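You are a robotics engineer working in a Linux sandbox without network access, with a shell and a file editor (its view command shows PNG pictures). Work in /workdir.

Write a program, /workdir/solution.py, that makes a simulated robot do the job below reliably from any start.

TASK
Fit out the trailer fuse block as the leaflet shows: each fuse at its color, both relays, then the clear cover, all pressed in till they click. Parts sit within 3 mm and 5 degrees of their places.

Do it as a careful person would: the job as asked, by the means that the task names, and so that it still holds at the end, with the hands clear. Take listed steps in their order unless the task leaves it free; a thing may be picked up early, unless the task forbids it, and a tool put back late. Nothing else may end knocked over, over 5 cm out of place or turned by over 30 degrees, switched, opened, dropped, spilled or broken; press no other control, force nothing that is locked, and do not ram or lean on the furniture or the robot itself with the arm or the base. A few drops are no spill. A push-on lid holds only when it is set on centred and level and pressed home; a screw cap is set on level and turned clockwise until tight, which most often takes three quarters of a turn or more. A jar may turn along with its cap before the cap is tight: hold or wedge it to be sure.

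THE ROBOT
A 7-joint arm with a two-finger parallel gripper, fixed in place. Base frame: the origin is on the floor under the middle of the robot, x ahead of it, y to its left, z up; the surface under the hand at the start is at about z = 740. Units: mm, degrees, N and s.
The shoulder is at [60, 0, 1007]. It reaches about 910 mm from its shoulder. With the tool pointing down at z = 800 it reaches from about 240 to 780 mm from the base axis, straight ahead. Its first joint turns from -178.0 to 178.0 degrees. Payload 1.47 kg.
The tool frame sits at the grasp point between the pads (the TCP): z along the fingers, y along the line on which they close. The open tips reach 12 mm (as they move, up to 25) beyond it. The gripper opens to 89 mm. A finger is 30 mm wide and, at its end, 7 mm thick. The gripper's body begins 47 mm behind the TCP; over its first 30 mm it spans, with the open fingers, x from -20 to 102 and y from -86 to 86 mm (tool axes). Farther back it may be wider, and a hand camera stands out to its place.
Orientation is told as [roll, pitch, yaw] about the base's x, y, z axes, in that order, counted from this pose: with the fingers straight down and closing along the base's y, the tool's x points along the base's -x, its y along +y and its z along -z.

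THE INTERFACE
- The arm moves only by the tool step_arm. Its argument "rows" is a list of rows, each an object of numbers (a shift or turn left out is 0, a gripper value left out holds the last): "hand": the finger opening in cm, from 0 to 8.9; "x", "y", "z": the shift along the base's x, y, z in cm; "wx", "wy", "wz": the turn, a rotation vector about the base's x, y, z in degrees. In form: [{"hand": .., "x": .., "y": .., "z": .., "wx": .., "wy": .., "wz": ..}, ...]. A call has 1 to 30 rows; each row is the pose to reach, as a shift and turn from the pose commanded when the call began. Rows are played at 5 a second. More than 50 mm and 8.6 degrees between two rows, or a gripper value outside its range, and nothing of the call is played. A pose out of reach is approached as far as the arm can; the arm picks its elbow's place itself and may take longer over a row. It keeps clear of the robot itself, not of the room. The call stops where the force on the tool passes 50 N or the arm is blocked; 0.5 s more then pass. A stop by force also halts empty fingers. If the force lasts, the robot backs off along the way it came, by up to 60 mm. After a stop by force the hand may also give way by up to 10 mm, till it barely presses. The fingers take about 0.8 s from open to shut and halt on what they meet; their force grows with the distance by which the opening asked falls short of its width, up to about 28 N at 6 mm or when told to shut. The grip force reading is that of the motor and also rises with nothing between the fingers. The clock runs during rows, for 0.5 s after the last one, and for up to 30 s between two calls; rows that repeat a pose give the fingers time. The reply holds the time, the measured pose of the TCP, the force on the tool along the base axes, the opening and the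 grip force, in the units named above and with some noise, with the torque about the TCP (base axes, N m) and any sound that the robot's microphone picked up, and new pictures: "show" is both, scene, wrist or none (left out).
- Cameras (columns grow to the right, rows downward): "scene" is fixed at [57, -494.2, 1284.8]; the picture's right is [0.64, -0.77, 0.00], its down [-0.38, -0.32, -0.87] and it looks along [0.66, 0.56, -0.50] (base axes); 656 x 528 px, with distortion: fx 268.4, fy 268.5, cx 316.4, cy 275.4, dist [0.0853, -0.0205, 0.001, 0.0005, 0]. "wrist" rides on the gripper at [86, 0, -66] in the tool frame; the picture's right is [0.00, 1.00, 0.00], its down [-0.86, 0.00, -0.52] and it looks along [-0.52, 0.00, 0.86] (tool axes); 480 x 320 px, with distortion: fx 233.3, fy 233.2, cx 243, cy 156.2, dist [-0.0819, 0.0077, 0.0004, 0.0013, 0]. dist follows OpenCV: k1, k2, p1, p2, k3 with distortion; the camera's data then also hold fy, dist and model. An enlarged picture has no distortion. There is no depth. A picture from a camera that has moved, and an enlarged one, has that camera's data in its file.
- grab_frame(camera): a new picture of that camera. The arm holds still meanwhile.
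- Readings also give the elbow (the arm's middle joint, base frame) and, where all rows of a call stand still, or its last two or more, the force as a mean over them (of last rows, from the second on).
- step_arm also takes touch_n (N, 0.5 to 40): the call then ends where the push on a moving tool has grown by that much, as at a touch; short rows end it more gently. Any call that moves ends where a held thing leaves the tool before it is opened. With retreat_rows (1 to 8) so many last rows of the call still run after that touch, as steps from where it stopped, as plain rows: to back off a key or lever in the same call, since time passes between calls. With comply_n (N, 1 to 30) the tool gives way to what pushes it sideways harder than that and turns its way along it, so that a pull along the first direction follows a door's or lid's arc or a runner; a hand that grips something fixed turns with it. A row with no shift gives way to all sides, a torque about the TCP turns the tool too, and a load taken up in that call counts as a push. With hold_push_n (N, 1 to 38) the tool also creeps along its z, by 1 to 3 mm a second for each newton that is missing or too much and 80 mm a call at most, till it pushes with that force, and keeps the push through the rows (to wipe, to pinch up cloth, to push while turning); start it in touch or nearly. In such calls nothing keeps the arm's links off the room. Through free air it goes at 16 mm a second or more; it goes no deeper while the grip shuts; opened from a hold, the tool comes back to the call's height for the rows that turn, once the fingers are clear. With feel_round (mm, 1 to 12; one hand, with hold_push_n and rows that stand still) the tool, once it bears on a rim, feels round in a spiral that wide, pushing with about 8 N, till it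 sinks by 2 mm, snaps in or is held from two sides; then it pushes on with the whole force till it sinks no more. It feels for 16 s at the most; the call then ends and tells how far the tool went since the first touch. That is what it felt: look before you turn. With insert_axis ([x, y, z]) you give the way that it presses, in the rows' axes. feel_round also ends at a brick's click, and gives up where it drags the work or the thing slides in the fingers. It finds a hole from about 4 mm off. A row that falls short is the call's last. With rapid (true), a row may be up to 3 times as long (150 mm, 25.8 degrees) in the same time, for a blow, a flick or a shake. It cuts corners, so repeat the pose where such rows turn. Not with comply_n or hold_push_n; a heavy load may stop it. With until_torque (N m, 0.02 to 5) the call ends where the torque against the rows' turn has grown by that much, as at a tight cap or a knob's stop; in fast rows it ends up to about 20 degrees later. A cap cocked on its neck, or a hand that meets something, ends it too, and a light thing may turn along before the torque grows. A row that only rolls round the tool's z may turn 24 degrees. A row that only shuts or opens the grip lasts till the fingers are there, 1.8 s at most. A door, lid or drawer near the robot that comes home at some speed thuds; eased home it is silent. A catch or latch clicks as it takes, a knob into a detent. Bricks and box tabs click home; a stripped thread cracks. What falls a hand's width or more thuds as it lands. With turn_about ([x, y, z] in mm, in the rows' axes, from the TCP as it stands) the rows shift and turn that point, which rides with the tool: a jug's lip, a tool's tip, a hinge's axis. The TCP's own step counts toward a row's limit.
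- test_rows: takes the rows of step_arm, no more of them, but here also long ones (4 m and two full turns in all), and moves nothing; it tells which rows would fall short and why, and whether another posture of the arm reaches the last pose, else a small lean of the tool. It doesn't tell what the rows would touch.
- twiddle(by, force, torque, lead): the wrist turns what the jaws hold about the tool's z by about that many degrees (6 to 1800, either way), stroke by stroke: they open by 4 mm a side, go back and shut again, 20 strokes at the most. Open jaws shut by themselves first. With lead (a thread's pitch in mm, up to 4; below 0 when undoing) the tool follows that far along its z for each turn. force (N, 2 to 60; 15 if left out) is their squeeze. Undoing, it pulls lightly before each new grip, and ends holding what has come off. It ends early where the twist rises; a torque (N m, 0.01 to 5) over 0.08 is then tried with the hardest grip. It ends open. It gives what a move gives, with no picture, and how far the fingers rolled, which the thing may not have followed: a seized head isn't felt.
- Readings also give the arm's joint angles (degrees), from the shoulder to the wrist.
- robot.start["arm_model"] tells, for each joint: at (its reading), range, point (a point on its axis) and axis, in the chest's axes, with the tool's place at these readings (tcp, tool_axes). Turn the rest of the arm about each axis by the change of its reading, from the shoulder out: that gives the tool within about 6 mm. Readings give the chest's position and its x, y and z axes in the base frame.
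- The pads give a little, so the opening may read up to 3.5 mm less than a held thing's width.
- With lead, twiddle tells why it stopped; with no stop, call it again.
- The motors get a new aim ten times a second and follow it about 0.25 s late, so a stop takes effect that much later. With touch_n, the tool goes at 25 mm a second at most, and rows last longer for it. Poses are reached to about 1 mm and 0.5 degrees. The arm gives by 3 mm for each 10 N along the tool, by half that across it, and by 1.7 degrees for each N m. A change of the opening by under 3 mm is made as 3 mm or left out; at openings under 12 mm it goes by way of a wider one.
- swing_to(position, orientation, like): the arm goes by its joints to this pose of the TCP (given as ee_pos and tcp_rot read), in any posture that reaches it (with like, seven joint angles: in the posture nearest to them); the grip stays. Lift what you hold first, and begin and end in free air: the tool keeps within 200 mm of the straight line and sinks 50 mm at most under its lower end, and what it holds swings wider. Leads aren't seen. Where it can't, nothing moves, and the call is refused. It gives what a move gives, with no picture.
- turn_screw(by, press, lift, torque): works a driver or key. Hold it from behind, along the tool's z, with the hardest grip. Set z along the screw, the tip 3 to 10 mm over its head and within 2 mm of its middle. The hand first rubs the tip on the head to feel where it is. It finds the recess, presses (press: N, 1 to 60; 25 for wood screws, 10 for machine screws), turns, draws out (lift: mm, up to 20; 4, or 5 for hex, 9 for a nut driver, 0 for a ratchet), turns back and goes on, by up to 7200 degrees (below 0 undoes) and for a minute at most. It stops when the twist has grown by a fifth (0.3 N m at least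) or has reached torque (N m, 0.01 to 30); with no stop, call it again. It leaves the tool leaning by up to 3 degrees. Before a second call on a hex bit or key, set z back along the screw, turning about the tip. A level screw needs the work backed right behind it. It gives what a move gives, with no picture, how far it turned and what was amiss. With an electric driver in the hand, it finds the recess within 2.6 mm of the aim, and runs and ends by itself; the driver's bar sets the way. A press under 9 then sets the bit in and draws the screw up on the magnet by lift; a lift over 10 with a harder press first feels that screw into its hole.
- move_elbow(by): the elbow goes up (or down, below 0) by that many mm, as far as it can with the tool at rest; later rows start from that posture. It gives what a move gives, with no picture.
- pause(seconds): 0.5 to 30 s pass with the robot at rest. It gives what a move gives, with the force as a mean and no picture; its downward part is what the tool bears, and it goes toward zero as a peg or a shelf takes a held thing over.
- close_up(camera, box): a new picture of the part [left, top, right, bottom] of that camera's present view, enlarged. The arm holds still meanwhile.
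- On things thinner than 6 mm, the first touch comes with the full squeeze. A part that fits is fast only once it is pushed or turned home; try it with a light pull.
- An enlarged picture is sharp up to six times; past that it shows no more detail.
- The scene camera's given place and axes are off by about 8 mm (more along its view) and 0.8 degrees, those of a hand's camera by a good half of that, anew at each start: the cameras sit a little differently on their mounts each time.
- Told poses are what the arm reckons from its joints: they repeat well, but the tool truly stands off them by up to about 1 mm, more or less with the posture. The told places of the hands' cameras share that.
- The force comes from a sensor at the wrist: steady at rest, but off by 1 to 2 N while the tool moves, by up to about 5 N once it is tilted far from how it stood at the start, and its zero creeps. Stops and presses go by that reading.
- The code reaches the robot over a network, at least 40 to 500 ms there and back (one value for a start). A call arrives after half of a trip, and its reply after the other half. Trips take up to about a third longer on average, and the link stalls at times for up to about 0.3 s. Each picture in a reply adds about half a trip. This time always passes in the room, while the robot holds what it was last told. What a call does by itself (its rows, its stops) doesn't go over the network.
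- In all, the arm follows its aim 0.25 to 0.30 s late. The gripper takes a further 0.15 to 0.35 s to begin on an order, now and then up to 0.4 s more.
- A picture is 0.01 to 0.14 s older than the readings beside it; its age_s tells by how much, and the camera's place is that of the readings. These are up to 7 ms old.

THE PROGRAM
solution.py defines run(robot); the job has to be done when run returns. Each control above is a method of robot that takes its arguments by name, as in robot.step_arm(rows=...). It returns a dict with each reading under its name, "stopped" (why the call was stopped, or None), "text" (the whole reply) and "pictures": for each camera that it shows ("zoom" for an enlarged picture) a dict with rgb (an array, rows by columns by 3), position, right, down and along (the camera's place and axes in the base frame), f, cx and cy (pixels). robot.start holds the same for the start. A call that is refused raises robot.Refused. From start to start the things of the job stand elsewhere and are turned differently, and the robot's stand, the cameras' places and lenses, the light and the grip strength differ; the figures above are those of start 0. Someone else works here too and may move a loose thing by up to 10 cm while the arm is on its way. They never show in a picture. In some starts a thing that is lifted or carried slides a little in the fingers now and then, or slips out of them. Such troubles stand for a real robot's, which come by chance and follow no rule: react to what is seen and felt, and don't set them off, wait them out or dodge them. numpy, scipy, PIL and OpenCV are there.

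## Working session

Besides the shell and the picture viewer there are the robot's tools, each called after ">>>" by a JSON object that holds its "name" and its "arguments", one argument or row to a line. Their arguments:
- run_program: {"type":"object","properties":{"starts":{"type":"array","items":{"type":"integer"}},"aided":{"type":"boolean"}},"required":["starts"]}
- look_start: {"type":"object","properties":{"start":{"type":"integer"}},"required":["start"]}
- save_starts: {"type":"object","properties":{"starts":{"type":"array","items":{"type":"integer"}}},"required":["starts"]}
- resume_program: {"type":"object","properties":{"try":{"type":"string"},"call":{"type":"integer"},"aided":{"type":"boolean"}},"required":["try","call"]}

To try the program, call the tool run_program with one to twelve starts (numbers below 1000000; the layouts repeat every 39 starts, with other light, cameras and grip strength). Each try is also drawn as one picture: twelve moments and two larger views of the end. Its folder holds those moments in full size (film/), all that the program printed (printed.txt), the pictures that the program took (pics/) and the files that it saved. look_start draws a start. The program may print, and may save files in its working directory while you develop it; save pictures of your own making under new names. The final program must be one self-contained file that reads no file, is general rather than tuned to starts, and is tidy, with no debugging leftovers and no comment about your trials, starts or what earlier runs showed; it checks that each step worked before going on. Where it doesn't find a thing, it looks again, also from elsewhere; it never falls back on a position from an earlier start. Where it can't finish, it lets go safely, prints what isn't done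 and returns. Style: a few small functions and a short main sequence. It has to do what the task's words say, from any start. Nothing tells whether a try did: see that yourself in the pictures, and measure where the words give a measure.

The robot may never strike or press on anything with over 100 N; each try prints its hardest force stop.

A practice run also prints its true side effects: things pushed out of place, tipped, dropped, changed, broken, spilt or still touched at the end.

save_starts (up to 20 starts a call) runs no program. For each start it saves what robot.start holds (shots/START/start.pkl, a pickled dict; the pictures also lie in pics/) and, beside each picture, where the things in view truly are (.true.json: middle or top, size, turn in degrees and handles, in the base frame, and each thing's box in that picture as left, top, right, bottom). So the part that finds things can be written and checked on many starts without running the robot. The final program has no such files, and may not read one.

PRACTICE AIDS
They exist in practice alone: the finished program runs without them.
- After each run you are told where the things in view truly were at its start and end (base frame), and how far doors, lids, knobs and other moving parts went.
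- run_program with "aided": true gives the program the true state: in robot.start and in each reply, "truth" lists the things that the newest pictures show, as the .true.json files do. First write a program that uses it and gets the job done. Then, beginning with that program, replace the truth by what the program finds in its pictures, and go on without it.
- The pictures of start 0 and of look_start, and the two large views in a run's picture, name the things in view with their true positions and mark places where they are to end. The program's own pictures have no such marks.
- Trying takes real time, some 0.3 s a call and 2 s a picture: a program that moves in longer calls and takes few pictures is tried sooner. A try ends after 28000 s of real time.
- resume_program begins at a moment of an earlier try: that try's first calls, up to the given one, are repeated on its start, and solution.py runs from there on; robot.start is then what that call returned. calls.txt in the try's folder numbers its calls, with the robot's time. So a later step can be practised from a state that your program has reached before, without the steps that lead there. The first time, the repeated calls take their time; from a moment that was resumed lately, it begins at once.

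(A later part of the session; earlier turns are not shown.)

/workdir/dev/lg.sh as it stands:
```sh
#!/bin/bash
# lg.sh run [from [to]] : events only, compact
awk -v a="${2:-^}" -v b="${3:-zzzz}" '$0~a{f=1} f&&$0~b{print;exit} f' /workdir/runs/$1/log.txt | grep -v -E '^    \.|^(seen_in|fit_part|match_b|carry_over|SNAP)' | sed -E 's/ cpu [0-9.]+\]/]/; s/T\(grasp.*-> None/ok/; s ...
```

>>> {"name": "run_program", "arguments": {
  "starts": [3,18,23,30],
  "aided": true
}}

```text
start 3: the program ran to its end; ended at 1131 s after 629 calls; force stops 0; side effects: none; picture: runs/028_start3/film.png
truly, at the start (base frame, mm): red fuse middle [500.0, 321.0, 744.0], turned 176.0 degrees; yellow fuse middle [716.0, 263.0, 744.0], turned -79.0 degrees; green fuse middle [425.0, 64.0, 744.0], turned 134.0 degrees; orange fuse middle [514.0, 88.0, 744.0], turned 130.0 degrees; blue fuse middle [645.0, 114.0, 765.0], turned 85.0 degrees; relay middle [435.0, -220.0, 752.0], turned 130.0 degrees; relay middle [387.0, -365.0, 752.0], turned -26.0 degrees; fuse block cover middle [655.0, -448.0, 765.0], turned -83.0 degrees; purple fuse middle [608.0, 150.0, 765.0], turned -95.0 degrees; fuse holder middle [606.0, 133.0, 750.0], turned -95.0 degrees
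truly, at the end (base frame, mm): red fuse middle [580.0, -120.0, 786.0], turned -90.0 degrees; yellow fuse middle [580.0, -96.0, 786.0], turned -90.0 degrees; green fuse middle [580.0, -48.0, 786.0], turned 90.0 degrees; orange fuse middle [581.0, -144.0, 786.0], turned -90.0 degrees; blue fuse middle [581.0, -72.0, 786.0], turned -90.0 degrees; relay middle [580.0, -225.0, 789.0], turned -90.0 degrees; relay middle [581.0, -182.0, 789.0], turned -90.0 degrees; fuse block cover middle [580.0, -140.0, 790.0], turned -90.0 degrees; relay holder middle [555.0, -380.0, 750.0], turned -90.0 degrees; purple fuse middle [603.0, 150.0, 765.0], turned -96.0 degrees; fuse holder middle [600.0, 133.0, 750.0], turned -96.0 degrees; leaflet middle [838.0, -23.0, 873.0], turned -108.0 degrees
yellow fuse: the fingers stand 0 mm apart
The fuse block is fitted out.

start 18: the program ran to its end; ended at 423 s after 270 calls; force stops 2, the hardest at 50 N; side effects: none; picture: runs/028_start18/film.png
truly, at the start (base frame, mm): red fuse middle [559.0, 135.0, 765.0], turned 90.0 degrees; yellow fuse middle [688.0, 40.0, 744.0], turned -94.0 degrees; green fuse middle [458.0, -31.0, 744.0], turned -160.0 degrees; orange fuse middle [661.0, -59.0, 744.0], turned 163.0 degrees; blue fuse middle [400.0, -172.0, 744.0], turned -144.0 degrees; relay middle [452.0, -348.0, 752.0], turned -27.0 degrees; relay middle [395.0, -435.0, 752.0], turned -144.0 degrees; fuse block cover middle [655.0, -515.0, 765.0], turned -83.0 degrees; purple fuse middle [590.0, 68.0, 765.0], turned -90.0 degrees; fuse holder middle [590.0, 50.0, 750.0], turned -90.0 degrees
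truly, at the end (base frame, mm): red fuse middle [559.0, 135.0, 765.0], turned 90.0 degrees; yellow fuse middle [580.0, -196.0, 785.0], turned -90.0 degrees; green fuse middle [580.0, -148.0, 785.0], turned -90.0 degrees; orange fuse middle [661.0, -59.0, 744.0], turned 163.0 degrees; blue fuse middle [580.0, -172.0, 786.0], turned -90.0 degrees; relay middle [452.0, -348.0, 752.0], turned -27.0 degrees; relay middle [395.0, -435.0, 752.0], turned -144.0 degrees; fuse block cover middle [655.0, -515.0, 765.0], turned -83.0 degrees; leaflet middle [841.0, -262.0, 873.0], turned -83.0 degrees; relay holder middle [555.0, -480.0, 750.0], turned -90.0 degrees; purple fuse middle [590.0, 68.0, 765.0], turned -90.0 degrees; fuse holder middle [590.0, 50.0, 750.0], turned -90.0 degrees
Not done: red fuse, orange fuse, relay 1, relay 2, cover

start 23: the program ran to its end; ended at 970 s after 657 calls; force stops 0; side effects: none; picture: runs/028_start23/film.png
truly, at the start (base frame, mm): red fuse middle [417.0, 391.0, 744.0], turned -132.0 degrees; yellow fuse middle [598.0, 321.0, 765.0], turned -89.0 degrees; green fuse middle [508.0, 304.0, 744.0], turned 118.0 degrees; orange fuse middle [398.0, 213.0, 744.0], turned -112.0 degrees; blue fuse middle [452.0, 72.0, 744.0], turned 52.0 degrees; relay middle [432.0, -177.0, 752.0], turned -40.0 degrees; relay middle [617.0, -355.0, 752.0], turned -120.0 degrees; fuse block cover middle [729.0, -354.0, 765.0], turned -102.0 degrees; relay holder middle [555.0, -280.0, 750.0], turned -90.0 degrees
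truly, at the end (base frame, mm): red fuse middle [417.0, 391.0, 744.0], turned -132.0 degrees; yellow fuse middle [430.0, -310.0, 772.0], turned 59.0 degrees; green fuse middle [580.0, 52.0, 786.0], turned 90.0 degrees; orange fuse middle [398.0, 213.0, 744.0], turned -112.0 degrees; blue fuse middle [581.0, 28.0, 786.0], turned -90.0 degrees; relay middle [435.0, -179.0, 752.0], turned -42.0 degrees; relay middle [617.0, -355.0, 752.0], turned -120.0 degrees; fuse block cover middle [729.0, -354.0, 765.0], turned -102.0 degrees; purple fuse middle [467.0, -253.0, 777.0], turned 60.0 degrees; fuse holder middle [478.0, -238.0, 764.0], turned 60.0 degrees; relay holder middle [555.0, -280.0, 750.0], turned -90.0 degrees; leaflet middle [845.0, 11.0, 873.0], turned -82.0 degrees
yellow fuse: it does not go in
yellow fuse: it does not go in
yellow fuse: it does not go in
yellow fuse: it does not go in
yellow fuse: it does not go in
yellow fuse: it does not go in
yellow fuse: it does not go in
yellow fuse: stopped in row 6: the held thing left the tool; the commanded pose is now the measured one
yellow fuse: it does not go in
yellow fuse: it does not go in
Not done: yellow fuse, red fuse, orange fuse, relay 1, relay 2, cover

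start 30: the program ran to its end; ended at 1132 s after 609 calls; force stops 2, the hardest at 50 N; side effects: none; picture: runs/028_start30/film.png
truly, at the start (base frame, mm): red fuse middle [353.0, 69.0, 744.0], turned 110.0 degrees; yellow fuse middle [427.0, -18.0, 744.0], turned 145.0 degrees; green fuse middle [431.0, -132.0, 744.0], turned 113.0 degrees; orange fuse middle [587.0, -149.0, 750.0], turned 89.0 degrees; blue fuse middle [418.0, -195.0, 744.0], turned 139.0 degrees; relay middle [501.0, -441.0, 756.0], turned -91.0 degrees; relay middle [417.0, -547.0, 752.0], turned -164.0 degrees; fuse block cover middle [630.0, -522.0, 765.0], turned 72.0 degrees; purple fuse middle [540.0, 18.0, 765.0], turned -90.0 degrees; fuse holder middle [540.0, 0.0, 750.0], turned -90.0 degrees
truly, at the end (base frame, mm): red fuse middle [530.0, -270.0, 786.0], turned -90.0 degrees; yellow fuse middle [531.0, -246.0, 786.0], turned -90.0 degrees; green fuse middle [530.0, -198.0, 785.0], turned 90.0 degrees; orange fuse middle [531.0, -294.0, 786.0], turned -90.0 degrees; blue fuse middle [531.0, -222.0, 786.0], turned -90.0 degrees; relay middle [531.0, -375.0, 789.0], turned 90.0 degrees; relay middle [531.0, -332.0, 789.0], turned 90.0 degrees; fuse block cover middle [530.0, -290.0, 790.0], turned 90.0 degrees; purple fuse middle [540.0, 18.0, 765.0], turned -90.0 degrees; fuse holder middle [540.0, 0.0, 750.0], turned -90.0 degrees; relay holder middle [505.0, -530.0, 750.0], turned -90.0 degrees; leaflet middle [837.0, -273.0, 873.0], turned -94.0 degrees
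green fuse: the fingers stand 0 mm apart
The fuse block is fitted out.
```

```bash
cd /workdir; dev/lg.sh 028_start3 'install green' 'install blue'; echo; dev/lg.sh 028_start18 'install yellow' | head -30; echo; dev/lg.sh 028_start23 'install blue' | head -9; grep -c REFUSED runs/028*/log.txt; grep -B6 'fingers stand 0' runs/028_start3/log.txt | head -9 | cut -c1-170;  grep -B8 'fingers stand 0' runs/028_start30/log.txt | head -9 | cut -c1-170
```

```text
install green fuse -> True [p18 c95]
inspect blue fuse [644.3,109.9,755] -> P([643.7,113.9,771.4] r[0,0,-5]) [p22 c108]
plan_pry -> (P([643.7,113.9,785.2] r[133,121,0]),[11.2,31.5,-0.3,95.2,0.2,53.3,-74],35) [p22 c108]
touch_down 5 3 -> -1.30 [p22 c113]
touch_down 5 3 -> -1.30 [p22 c131]
touch_down 10 3 -> 4.57 [p22 c153]
put_down blue fuse P([648.7,120.2,797.8] r[-3,-67,162]) P([0,0,10] r[127,-127,0]) -> 4.57 [p22 c153]
pry_out blue fuse P([643.7,113.9,771.4] r[0,0,-5]) [-1,0.1,0] -> None [p22 c155]
inspect blue fuse [430.9,153.4,755] -> P([428.5,152.7,744.5] r[90,9,9]) [p26 c169]
plan_transfer -> None [p26 c169]
plan_transfer -> T(grasp [0,10.1,-2.2] z[-0,-0.41,-0.91] w29 o41 q[-10,15,6,144,76,68,-157] q[-12,23,-8,104,29,65,56]) [p26 c169]
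plan_transfer -> T(grasp [0,-1.7,-0.3] z[0,-1,-0.03] w29 o41 q[21,1,1,143,3,36,-83] q[27,0,1,144,3,35,-64]) [p26 c169]
plan_transfer -> T(grasp [0,10.1,-2.2] z[-0,-0.41,-0.91] w29 o41 q[-10,15,6,144,76,68,-157] q[-12,23,-8,104,29,65,56]) [p26 c169]
check_place blue fuse -> P([428.9,152.9,744.5] r[90,9,9]) [p27 c173]
touch_down 0 3 -> 0.11 [p27 c176]
pick_up -> P([-0.3,0,23.5] r[-71,-70,68]) [p27 c177]
touch_down 10 3 -> 0.30 [p27 c181]
lay ok [p27 c181]
lay_out blue fuse P([428.5,152.7,744.5] r[90,9,9]) -> True [p27 c183]
inspect blue fuse [409.4,191.1,765] -> P([408.5,190.6,744.5] r[-1,-127,127]) [p31 c196]
plan_transfer -> T(grasp [-0,-10.1,-2.2] z[-0,0.41,-0.91] w29 o41 q[-10,14,6,145,77,68,-158] q[-12,23,-8,104,29,65,56]) [p31 c196]
check_place blue fuse -> P([409,190.8,744.5] r[0,-127,127]) [p32 c200]
touch_down 4.18 3 -> -1.35 [p32 c203]
pick_up -> P([-10.1,0,26.9] r[114,-114,-24]) [p32 c205]
touch_down 0 4 -> 1.75 [p32 c214]
insert ok [p32 c217]
touch_down 5 3 -> 2.20 [p32 c223]
press_home blue fuse -> None [p32 c226]
install blue fuse -> True [p32 c226]

install yellow fuse -> True [p28 c203]
inspect red fuse [552.7,138.2,755] -> None [p29 c207]
inspect red fuse [552.4,138,755] -> None [p36 c233]
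inspect red fuse [554.7,137.6,755] -> None [p43 c265]
install red fuse -> False [p43 c265]
END yellow:[0,43,45],t0 green:[0,91,45],t0 blue f:[0,67,46],t0

install blue fuse -> True [p27 c170]
inspect yellow fuse [601,323.4,755] -> P([597.4,321.2,771.9] r[0,0,1]) [p31 c183]
plan_transfer -> T(grasp [0.3,-0,-7.7] z[0.03,0,-1] w9 o21 q[31,36,0,88,-1,55,31] q[1,14,0,116,0,47,0]) [p31 c183]
check_place yellow fuse -> P([597.4,321.2,771.9] r[0,0,1]) [p32 c187]
touch_down 0 3 -> -0.51 [p32 c190]
pick_up -> P([0.1,0,17] r[-180,0,-3]) [p32 c191]
touch_down 0 4 -> 37.01 [p32 c199]
touch_down 0 4 -> 36.91 [p32 c202]
touch_down 0 4 -> 37.11 [p32 c205]
runs/028_start18/log.txt:0
runs/028_start23/log.txt:0
runs/028_start3/log.txt:0
runs/028_start30/log.txt:0
check_place yellow fuse P([714.3, 268.9, 744.5] r[12, -121, -121]) -> P([714.7, 268.4, 744.5] r[12, -122, -122]) [pic 37 call 243 cpu 0.2]
    . 244 step_  479.4 [715.1, 266.9, 822.9] [0.2, 2.1, -78.7] F [0.0, -0.1, -0.3] w 41.3 [21, 60, 1, 49, 1, 70, -80] 
    . 245 step_ {'touch_n': 6} 482.0 [714.5, 266.6, 777.9] [0.1, 2.1, -79.2] F [0.2, -0.2, -0.3] w 41.3 [21, 63, 1, 51, 1, 65, -80] 
    . 246 step_ {'touch_n': 3} 484.2 [714.9, 266.5, 768.2] [0.1, 2.1, -79.2] F [0.1, 0.0, 0.0] w 41.3 [21, 64, 1, 51, 1, 64, -80] 
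touch_down P([714.8, 267.8, 767.7] r[-114, -138, -2]) 0 3 -> 0.51 [pic 37 call 246 cpu 0.0]
    . 247 step_  486.4 [715.0, 266.5, 768.3] [0.1, 2.1, -79.2] F [0.1, 0.0, -0.3] w 0.0 [21, 64, 1, 51, 1, 64, -80] 
pick_up !! the fingers stand 0 mm apart
lay_out !! the fingers stand 0 mm apart
    . 68 swing  103.9 [432.7, -136.4, 822.5] [-0.1, -2.0, -66.9] F [-0.4, 0.1, -0.1] w 88.8 [-24, 0, 4, 144, -3, 34, -131] 
    . 69 step_  106.3 [433.3, -137.3, 822.5] [0.0, -2.0, -67.0] F [-0.2, -0.1, 0.1] w 40.7 [-24, 0, 4, 144, -3, 34, -131] 
check_place green fuse P([433.5, -137.4, 744.5] r[89, 18, 18]) -> P([433.8, -138.0, 744.5] r[89, 18, 18]) [pic 18 call 70 cpu 0.1]
    . 71 step_  108.1 [433.3, -137.3, 822.5] [0.0, -2.0, -67.0] F [-0.2, -0.1, -0.1] w 40.7 [-24, 0, 4, 144, -3, 34, -131] 
    . 72 step_ {'touch_n': 6} 110.8 [434.0, -137.3, 777.6] [0.0, -2.0, -67.0] F [0.0, -0.3, 0.0] w 40.7 [-23, 7, 4, 145, -4, 26, -129] 
    . 73 step_ {'touch_n': 3} 113.2 [433.2, -137.8, 768.3] [0.0, -2.0, -67.0] F [0.2, -0.1, -0.1] w 40.7 [-23, 9, 3, 145, -5, 24, -129] 
touch_down P([433.5, -137.5, 767.7] r[98, 149, -2]) 0 3 -> 0.61 [pic 18 call 73 cpu 0.0]
    . 74 step_  115.5 [433.3, -137.9, 767.3] [0.0, -2.0, -67.0] F [-0.2, 0.0, 0.2] w 0.0 [-23, 9, 3, 145, -5, 24, -129] 
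pick_up !! the fingers stand 0 mm apart
```

```bash
cd /workdir && ls && wc -l src/*.py && cat dev/build.sh
```

```text
__pycache__
dev
pics
runs
shots
solution.py
src
start0
tools_list.py
  442 src/a_core.py
   44 src/b_block.py
  209 src/c_vision.py
   57 src/d_find.py
  160 src/e_plan.py
  451 src/f_job.py
 1363 total
#!/bin/bash
cd /workdir; cat src/[a-y]_*.py "$@" > solution.py; python -m py_compile solution.py && wc -l solution.py
```

```bash
cd /workdir && cat src/a_core.py
```

```text
"""Fits out the trailer fuse block: five fuses, two relays, then the clear cover.

Lengths are in mm, angles in degrees, and poses are 4 x 4 matrices in the base frame.
"""
from contextlib import suppress
from dataclasses import dataclass
from itertools import islice, product

import cv2
import numpy as np
from scipy.optimize import least_squares
from scipy.spatial.transform import Rotation

TABLE = 740.0
X, Y, Z = np.eye(3)
FINGERS_DOWN = np.diag([-1.0, 1.0, -1.0])
NO_LOAD = np.zeros((0, 4))
RANDOM = np.random.default_rng(0)


class Setback(Exception):
    """A step did not work out; the caller looks again and tries anew."""


class NoWay(Setback):
    """The arm found no way to a posture; another posture may do."""


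# ---------------------------------------------------------------- geometry

def shift(vector):
    """Pose (or poses) of a pure shift."""
    vector = np.asarray(vector, float)
    result = np.tile(np.eye(4), vector.shape[:-1] + (1, 1))
    result[..., :3, 3] = vector
    return result


def pose_of(axes, origin=(0, 0, 0)):
    """Pose (or poses) whose axes are the columns of `axes`."""
    result = shift(np.broadcast_to(origin, np.shape(axes)[:-1]))
    result[..., :3, :3] = axes
    return result


def turn(vector):
    """Pose (or poses) of a pure turn by a rotation vector."""
    return pose_of(Rotation.from_rotvec(vector, degrees=True).as_matrix())


def flat_pose(x, y, z, yaw):
    return shift([x, y, z]) @ turn(yaw * Z)


def carry(pose, points):
    """Points given in the frame of `pose` (or of many poses), in the outer frame."""
    points = np.asarray(points, float)
    if points.ndim == 1:
        return pose[..., :3, :3] @ points + pose[..., :3, 3]
    return points @ np.swapaxes(pose[..., :3, :3], -1, -2) + pose[..., None, :3, 3]


def inverse(pose):
    return np.linalg.inv(pose)


def turn_between(start, end):
    """Rotation vector that takes the axes of `start` to those of `end`."""
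    change = end[..., :3, :3] @ np.swapaxes(start[..., :3, :3], -1, -2)
    return Rotation.from_matrix(change).as_rotvec(degrees=True)


def norm(vectors):
    return np.linalg.norm(vectors, axis=-1)


def unit(vectors):
    return vectors / np.maximum(norm(vectors), 1e-9)[..., None]


def grid(*axes):
    return np.array(list(product(*axes)), float)


@dataclass
class Box:
    pose: np.ndarray
    size: tuple

    def corners(self):
        return carry(self.pose, grid(*[(-0.5, 0.5)] * 3) * self.size)

    def distance(self, points):
        beyond = np.abs((points - self.pose[:3, 3]) @ self.pose[:3, :3]) - np.divide(self.size, 2)
        return norm(np.maximum(beyond, 0)) + np.minimum(beyond.max(-1), 0)


# ---------------------------------------------------------------- the robot's body

ELBOW_STOP = -55
BODY = np.array([[0, 0, -66, 22], [0, 0, -150, 42], [0, 0, -190, 45], [-42, 0, -115, 20],
                 [88, 0, -76, 22], [62, 0, -110, 22]])


def tip_length(opening):
    """How far the finger tips reach beyond the TCP."""
    return np.interp(opening, [0, 9, 29, 42, 59, 75, 89], [24.3, 25.3, 25.2, 24.2, 21.5, 17.3, 12])


def finger_balls(opening):
    """Points (x, y, z, radius) on both fingers, in the tool frame."""
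    half, tip = opening / 2, tip_length(opening)
    across = np.linspace(-15, 15, 7)
    one = np.vstack([grid(across, half + np.array([0, 7]), tip - np.array([0, 8, 16]), [0]),
                     grid(across[::3], half + np.array([0, 12]), tip - np.array([18, 30, 42]), [0])])
    return np.vstack([one, one * [1, -1, 1, 1]])


def hand_balls(opening):
    """Balls (x, y, z, radius) that cover the gripper behind its fingers, and the camera."""
    half, tip = opening / 2, tip_length(opening)
    one = np.array([[0, half + 8, tip - 50, 16], [0, half + 23, tip - 66, 19], [0, 42, -72, 22],
                    [0, 22, -112, 39]])
    return np.vstack([one, one * [1, -1, 1, 1], BODY])


class Kinematics:
    """The arm's chain, for many postures at once."""

    def __init__(self, start):
        model = start["arm_model"]
        chest = shift(start["chest position"])
        self.zero = np.array(model["at"])
        self.low, self.high = np.array(model["range"]).T
        self.points = carry(chest, model["point"])
        self.axes = unit(np.array(model["axis"]))
        axes = Rotation.from_matrix(np.transpose(model["tool_axes"])).as_matrix()
        self.tool = chest @ pose_of(axes, model["tcp"])
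        self.shoulder = self.points[0]

    def forward(self, joints):
        """Tool poses, and each joint's place and axis."""
        link, points, axes = np.tile(np.eye(4), (len(joints), 1, 1)), [], []
        for point, axis, angle in zip(self.points, self.axes, (joints - self.zero).T):
            points.append(carry(link, point))
            axes.append(link[:, :3, :3] @ axis)
            step = turn(angle[:, None] * axis)
            step[:, :3, 3] = point - step[:, :3, :3] @ point
            link = link @ step
        return link @ self.tool, np.stack(points, 1), np.stack(axes, 1)

    def converge(self, goals, joints, steps=25):
        """Postures near `joints` that reach `goals`, and whether each does so within its limits."""
        for _ in range(steps):
            tool, points, axes = self.forward(joints)
            error = np.hstack([goals[:, :3, 3] - tool[:, :3, 3], 200 * np.radians(turn_between(tool, goals))])
            rates = np.concatenate([np.cross(axes, tool[:, None, :3, 3] - points), 200 * axes], 2)
            damped = np.swapaxes(rates, 1, 2) @ rates + 60 * np.eye(6)
            change = np.degrees(rates @ np.linalg.solve(damped, error[..., None]))[..., 0]
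            change[:, :6] *= np.minimum(1, 25 / (np.abs(change[:, :6]).max(1, keepdims=True) + 1e-9))
            joints = (joints + change + 180) % 360 - 180
        inside = ((joints > self.low + 8) & (joints < self.high - 8)).all(1)
        return joints, inside & (norm(error) < 1) & (joints[:, 3] > 34)

    def postures(self, goals):
        """Several postures for each goal, with how awkward each is (infinite if it is no solution)."""
        wrists = (0, 70), (75, 50), (-75, 50), (0, -40)
        seeds = np.array([[-0.5 * q3, 25, q3, 110, *wrist, 0] for q3 in (0, 35, -35) for wrist in wrists])
        reach = carry(goals, -240 * Z) - self.shoulder
        joints = np.tile(seeds, (len(goals), 1))
        joints[:, 0] += np.repeat(np.degrees(np.arctan2(reach[:, 1], reach[:, 0])), len(seeds))
        goals = np.repeat(goals, len(seeds), 0)
        tool = self.forward(joints)[0]
        across = np.einsum("ni,nij->nj", goals[:, :3, 0], tool[:, :3, :2])
        joints[:, 6] = np.degrees(np.arctan2(across[:, 1], across[:, 0]))
        joints, solved = self.converge(goals, joints)
        beyond = np.abs(joints - [0, 25, 0, 100, 0, 40, 0]) - [90, 50, 0, 50, 60, 75, 140]
        cost = np.maximum(beyond, 0) @ [1, 4, 0.5, 2, 0.5, 2, 1.5]
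        return joints.reshape(-1, len(seeds), 7), np.where(solved, cost, np.inf).reshape(-1, len(seeds))


class Room:
    """What the robot has to keep clear of: the table top, named boxes, and a map of low clutter."""

    MAP, MAP_SIZE = shift([500, 0, TABLE + 20]), (1400, 2200)
    WOOD, PARTS = 21, 48

    def __init__(self):
        self.boxes = {"robot": Box(shift([-100, 0, 900]), (500, 260, 500)),
                      "mast": Box(shift([-350, 0, 1200]), (440, 300, 1200))}
        self.heights = np.full(self.MAP_SIZE, self.WOOD, np.uint8)
        self.gaps = {self.WOOD: np.zeros(self.MAP_SIZE)}

    def cells(self, points):
        cells = points[..., :2] - self.MAP[:2, 3] + np.divide(self.MAP_SIZE, 2)
        return np.clip(cells, 0, np.subtract(self.MAP_SIZE, 1)).astype(np.int32)

    def note(self, heights, boxes=()):
        """Takes a newer map of the clutter's heights, with 255 where it shows nothing; `boxes` stand for themselves."""
        self.heights = np.where(heights == 255, self.heights, heights)
        for box in boxes:
            cv2.fillConvexPoly(self.heights, cv2.convexHull(self.cells(box.corners())[:, ::-1].copy()), 0)
        self.gaps = {level: cv2.distanceTransform((self.heights < level).astype(np.uint8), cv2.DIST_L2, 5)
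                     for level in (self.WOOD, self.PARTS)}

    def clearance(self, centres, radii, ignore=()):
        """Smallest gap between a set of balls (or each of many sets) and the room."""
        above = centres[..., 2] - TABLE
        gap = np.full_like(above, 500) if "table" in ignore else above
        rows, columns = np.moveaxis(self.cells(centres), -1, 0)
        for level, gaps in self.gaps.items():
            gap = np.minimum(gap, np.hypot(gaps[rows, columns], np.maximum(above - level, 0)))
        for name, box in self.boxes.items():
            if name not in ignore:
                gap = np.minimum(gap, box.distance(centres))
        return (gap - radii).min(-1)


class Arm:
    """Moves the robot and keeps its latest readings."""

    def __init__(self, robot, room):
        self.robot, self.room, self.chain = robot, room, Kinematics(robot.start)
        self.reply = robot.start
        self.aim = self.pose
        self.load, self.refused, self.clicked = NO_LOAD, [], False

    @property
    def pose(self):
        axes = Rotation.from_euler("xyz", self.reply["tcp_rot"], degrees=True).as_matrix()
        return pose_of(axes @ FINGERS_DOWN, self.reply["ee_pos"])

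    @property
    def joints(self):
        return np.array(self.reply["joint angles"], float)

    @property
    def opening(self):
        return self.reply["grip_width"]

    def link_clearance(self, points):
        """Gap round the elbow, forearm and wrist, given the joints' places."""
        forearm = points[:, 3, None] + np.linspace(0, 1, 5)[:, None] * (points[:, 5] - points[:, 3])[:, None]
        gap = self.room.clearance(np.concatenate([forearm, points[:, 6:]], 1), 55, ignore=("robot",))
        return np.minimum(gap, points[:, 3, 0] - ELBOW_STOP)

    def clearance(self, joints):
        """Gap between the room and the arm, with its hand and load, for each posture."""
        tool, points, _ = self.chain.forward(joints)
        tips = grid([0], np.array([-1, 1]) * (self.opening / 2 + 3), [tip_length(self.opening) - 10], [18])
        balls = np.vstack([tips, hand_balls(self.opening), self.load])
        gap = np.minimum(self.room.clearance(carry(tool, balls[:, :3]), balls[:, 3]), self.link_clearance(points))
        for posture in self.refused:
            if np.abs(self.joints - posture).max() > 8:
                gap[np.abs(joints - posture).max(1) < 8] = -np.inf
        return gap

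    def approaches(self, goals, rise):
        """For each goal: a posture at `rise` from it that leads straight to it, and how awkward that is."""
        joints, costs = self.chain.postures(goals)
        ends = joints.reshape(-1, 7)
        starts, solved = self.chain.converge(np.repeat(shift(rise) @ goals, joints.shape[1], 0), ends, steps=8)
        solved &= (np.abs(starts - ends).max(1) < 30) & (self.link_clearance(self.chain.forward(ends)[1]) > 8)
        solved &= self.clearance(starts) > -np.inf
        costs = np.where(solved.reshape(costs.shape), costs + 0.05 * norm(joints - self.joints), np.inf)
        return starts.reshape(joints.shape)[np.arange(len(goals)), costs.argmin(1)], costs.min(1)

    def route(self, goal):
        """Postures along a short, free way to the posture `goal`; None if none is found."""
        ends, along = np.array([self.joints, goal]), np.linspace(0, 1, 25)[:, None]
        first, last = np.maximum(self.clearance(ends), -100) - 3
        margin = np.minimum(30, np.minimum(first + 150 * along, last + 150 * (1 - along)))[:, 0]
        straight = ends[0] + along * (ends[1] - ends[0])
        bows = np.hstack([np.sin(np.pi * along), 0.4 * np.sin(2 * np.pi * along)])
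        bend, shortest, way = np.zeros((2, 7)), np.inf, None
        for spread in (0, 8, 16, 12, 8, 6, 25, 16, 12, 8, 5):
            bends = bend + RANDOM.normal(0, spread, (100 if spread else 1, 2, 7))
            ways = straight + bows @ bends
            tool = self.chain.forward(ways.reshape(-1, 7))[0][:, :3, 3].reshape(len(ways), -1, 3)
            faults = (margin - self.clearance(ways.reshape(-1, 7)).reshape(len(ways), -1)).clip(0, 300).sum(1)
            faults += np.maximum(self.chain.low - 2 - ways, ways - self.chain.high - 2).clip(0).sum((1, 2))
            lengths = norm(np.diff(tool, axis=1)).sum(1) + norm(np.diff(ways, axis=1)).sum(1)
            bend = bends[np.argsort(lengths + 5 * faults)[:4]].mean(0)
            lengths[faults > 0] = np.inf
            if lengths.min() < shortest:
                shortest, way = lengths.min(), ways[lengths.argmin()]
            if way is not None and spread in (0, 6, 5):
                legs = int(max(np.abs(ends[1] - ends[0]) / [30, 30, 40, 30, 50, 50, 120])) + (4 if spread else 1)
                return way[np.linspace(0, 24, legs + 1).round().astype(int)[1:]]
        return None

    def swing(self, pose, posture):
        """Goes by the joints to a pose near by; tells whether the robot accepted that."""
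        angles = Rotation.from_matrix(pose[:3, :3] @ FINGERS_DOWN).as_euler("xyz", degrees=True)
        try:
            self.reply = self.robot.swing_to(position=pose[:3, 3].tolist(), orientation=angles.tolist(),
                                             like=posture.tolist())
        except self.robot.Refused:
            self.refused.append(posture)
            return False
        self.aim = self.pose if self.reply["stopped"] else pose
        if self.reply["stopped"]:
            raise Setback(self.reply["stopped"])
        return True

    def travel(self, goal, joints):
        """Goes through free air to the pose `goal`, in the posture `joints`."""
        for _ in range(3):
            way = self.route(joints)
            if way is not None and all(map(self.swing, [*self.chain.forward(way)[0][:-1], goal], way)):
                return
        raise NoWay("no free way found")

    def play(self, steps, **options):
        """Plays rows of shift and turn, and listens for a click."""
        rows = [dict(zip(("x", "y", "z", "wx", "wy", "wz"), row.tolist())) for row in steps / np.repeat([10, 1], 3)]
        self.reply = self.robot.step_arm(rows=rows, **options)
        self.clicked |= "heard: snap" in self.reply["text"]

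    def move(self, goal, step=40.0, **options):
        """Goes straight to the pose `goal`; tells whether the move was stopped."""
        offset, spin = goal[:3, 3] - self.aim[:3, 3], turn_between(self.aim, goal)
        count = int(np.clip(np.ceil(max(norm(offset) / step, norm(spin) / 7)), 1, 29))
        self.play(np.minimum(np.arange(1, count + 2) / count, 1)[:, None] * np.r_[offset, spin], **options)
        if "row's line" in self.reply["text"]:
            share = np.clip((self.pose - self.aim)[:3, 3] @ offset / (offset @ offset + 1e-9), 0, 1)
            self.aim = pose_of((turn(share * spin) @ self.aim)[:3, :3], self.aim[:3, 3] + share * offset)
        elif self.reply["stopped"] or "out of reach" in self.reply["text"]:
            self.aim = self.pose
        else:
            self.aim = goal
        return bool(self.reply["stopped"])

    def move_by(self, vector, **options):
        return self.move(shift(vector) @ self.aim, **options)

    def push(self, force):
        """Pushes straight down for two seconds, giving way sideways."""
        self.play(np.zeros((10, 6)), hold_push_n=force, comply_n=1.5, insert_axis=[0, 0, -1])
        self.aim = self.pose

    def rock(self, pivot, spin, **options):
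        """Turns the tool about the point `pivot`, taking six seconds over it."""
        self.play(np.linspace(0, np.r_[0 * Z, spin], 30), turn_about=(pivot - self.pose[:3, 3]).tolist(), **options)
        self.aim = self.pose

    def grip(self, opening):
        self.reply = self.robot.step_arm(rows=[{"hand": float(opening) / 10}] * 4)


# ---------------------------------------------------------------- the hand camera

class View:
    """An undistorted picture and the place it was taken from."""

    def __init__(self, picture, camera):
        self.rgb, self.camera = picture["rgb"], camera
        self.told = Camera.told_pose(picture)
        self.focal, self.centre = picture["f"], np.array([picture["cx"], picture["cy"]])

    @property
    def pose(self):
        return self.told @ self.camera.correction

    def project(self, points):
        pose = self.pose
        local = (points - pose[:3, 3]) @ pose[:3, :3]
        return self.centre + self.focal * local[..., :2] / np.maximum(local[..., 2:], 1)

    def laid_flat(self, image, frame, size, scale=1.0, border=255, blend=cv2.INTER_NEAREST):
        """An image of this view laid onto the x-y plane of `frame`: rows run along x, columns along y."""
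        lens = np.array([[self.focal, 0, self.centre[0]], [0, self.focal, self.centre[1]], [0, 0, 1]])
        local = inverse(self.pose) @ frame @ shift([(scale - size[0]) / 2, (scale - size[1]) / 2, 0])
        mapping = lens @ (local[:3, [1, 0, 3]] * [scale, scale, 1])
        cells = round(size[1] / scale), round(size[0] / scale)
        return cv2.warpPerspective(image, mapping, cells, flags=blend | cv2.WARP_INVERSE_MAP, borderValue=border)

    def on_level(self, pixels, height):
        """Where the rays through `pixels` meet the level at `height`."""
        pose, pixels = self.pose, np.asarray(pixels, float)
        rays = np.concatenate([(pixels - self.centre) / self.focal, np.ones_like(pixels[..., :1])], -1) @ pose[:3, :3].T
        return pose[:3, 3] + rays * (height - pose[2, 3]) / rays[..., 2:]


class Camera:
    """Aims the hand camera and takes its pictures."""

    def __init__(self, arm):
        self.arm, self.lens = arm, arm.robot.start["pictures"]["wrist"]
        self.mount = inverse(arm.pose) @ self.told_pose(self.lens)
        self.correction, self.table_tint = np.eye(4), np.zeros(2)

    @staticmethod
    def told_pose(picture):
        axes = np.transpose([picture["right"], picture["down"], picture["along"]])
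        return pose_of(Rotation.from_matrix(axes).as_matrix(), picture["position"])

    def shoot(self, target, span):
        """A picture, from where the camera is, that shows `span` mm around `target`."""
        local = carry(inverse(self.arm.pose @ self.mount @ self.correction), target)
        size = np.array(self.lens["rgb"].shape[1::-1])
        half = size / 2 * np.clip(self.lens["f"] * span / local[2] / size[1], 0.1, 0.6)
        middle = np.clip([self.lens["cx"], self.lens["cy"]] + self.lens["f"] * local[:2] / local[2], half, size - half)
        box = np.r_[middle - half, middle + half].round().astype(int).tolist()
        return View(self.arm.robot.close_up(camera="wrist", box=box)["pictures"]["zoom"], self)

    def aim_at(self, target, offset, top=None):
        """Brings the camera to about `offset` from `target`, which then shows above the fingers.

        `top` is the level direction that is to point to the top of the picture.
        """
        outward = unit((target - self.arm.chain.shoulder) * [1, 1, 0])
        goals, costs = [], []
        for back, up, spin in product((-50, 0, 40, 90, 150, 230), (0, 50), (0, 30, -30, 70, -70)):
            eye = target + offset - back * outward + up * Z
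            sight = unit(target - eye)
            right = unit(np.cross(sight, carry(turn(spin * Z), outward if top is None else top)))
            camera = pose_of(np.transpose([right, np.cross(sight, right), sight]), eye) @ turn(-15 * X)
            goals.append(camera @ inverse(self.mount))
            costs.append(abs(back) + up + abs(spin) * (0.5 if top is None else 3))
        joints, awkward = self.arm.chain.postures(np.array(goals))
        costs = awkward + np.array(costs)[:, None] + 0.1 * norm(joints - self.arm.joints)
        costs[self.arm.clearance(joints.reshape(-1, 7)).reshape(costs.shape) < 30] = np.inf
        for index in np.argsort(costs, None)[:5]:
            goal, posture = np.unravel_index(index, costs.shape)
            with suppress(NoWay):
                if np.isfinite(costs[goal, posture]):
                    self.arm.travel(goals[goal], joints[goal, posture])
                    return self.arm.move(self.arm.aim)
        raise NoWay("no place to look from")

    def look(self, target, offset, span, top=None):
        self.aim_at(target, offset, top)
        return self.shoot(target, span)

    def look_round(self, places, span):
        """A picture from each (target, offset, top) that the arm finds a way to."""
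        views = []
        for target, offset, top in places:
            with suppress(NoWay):
                views.append(self.look(target, offset, span, top))
        return views
```

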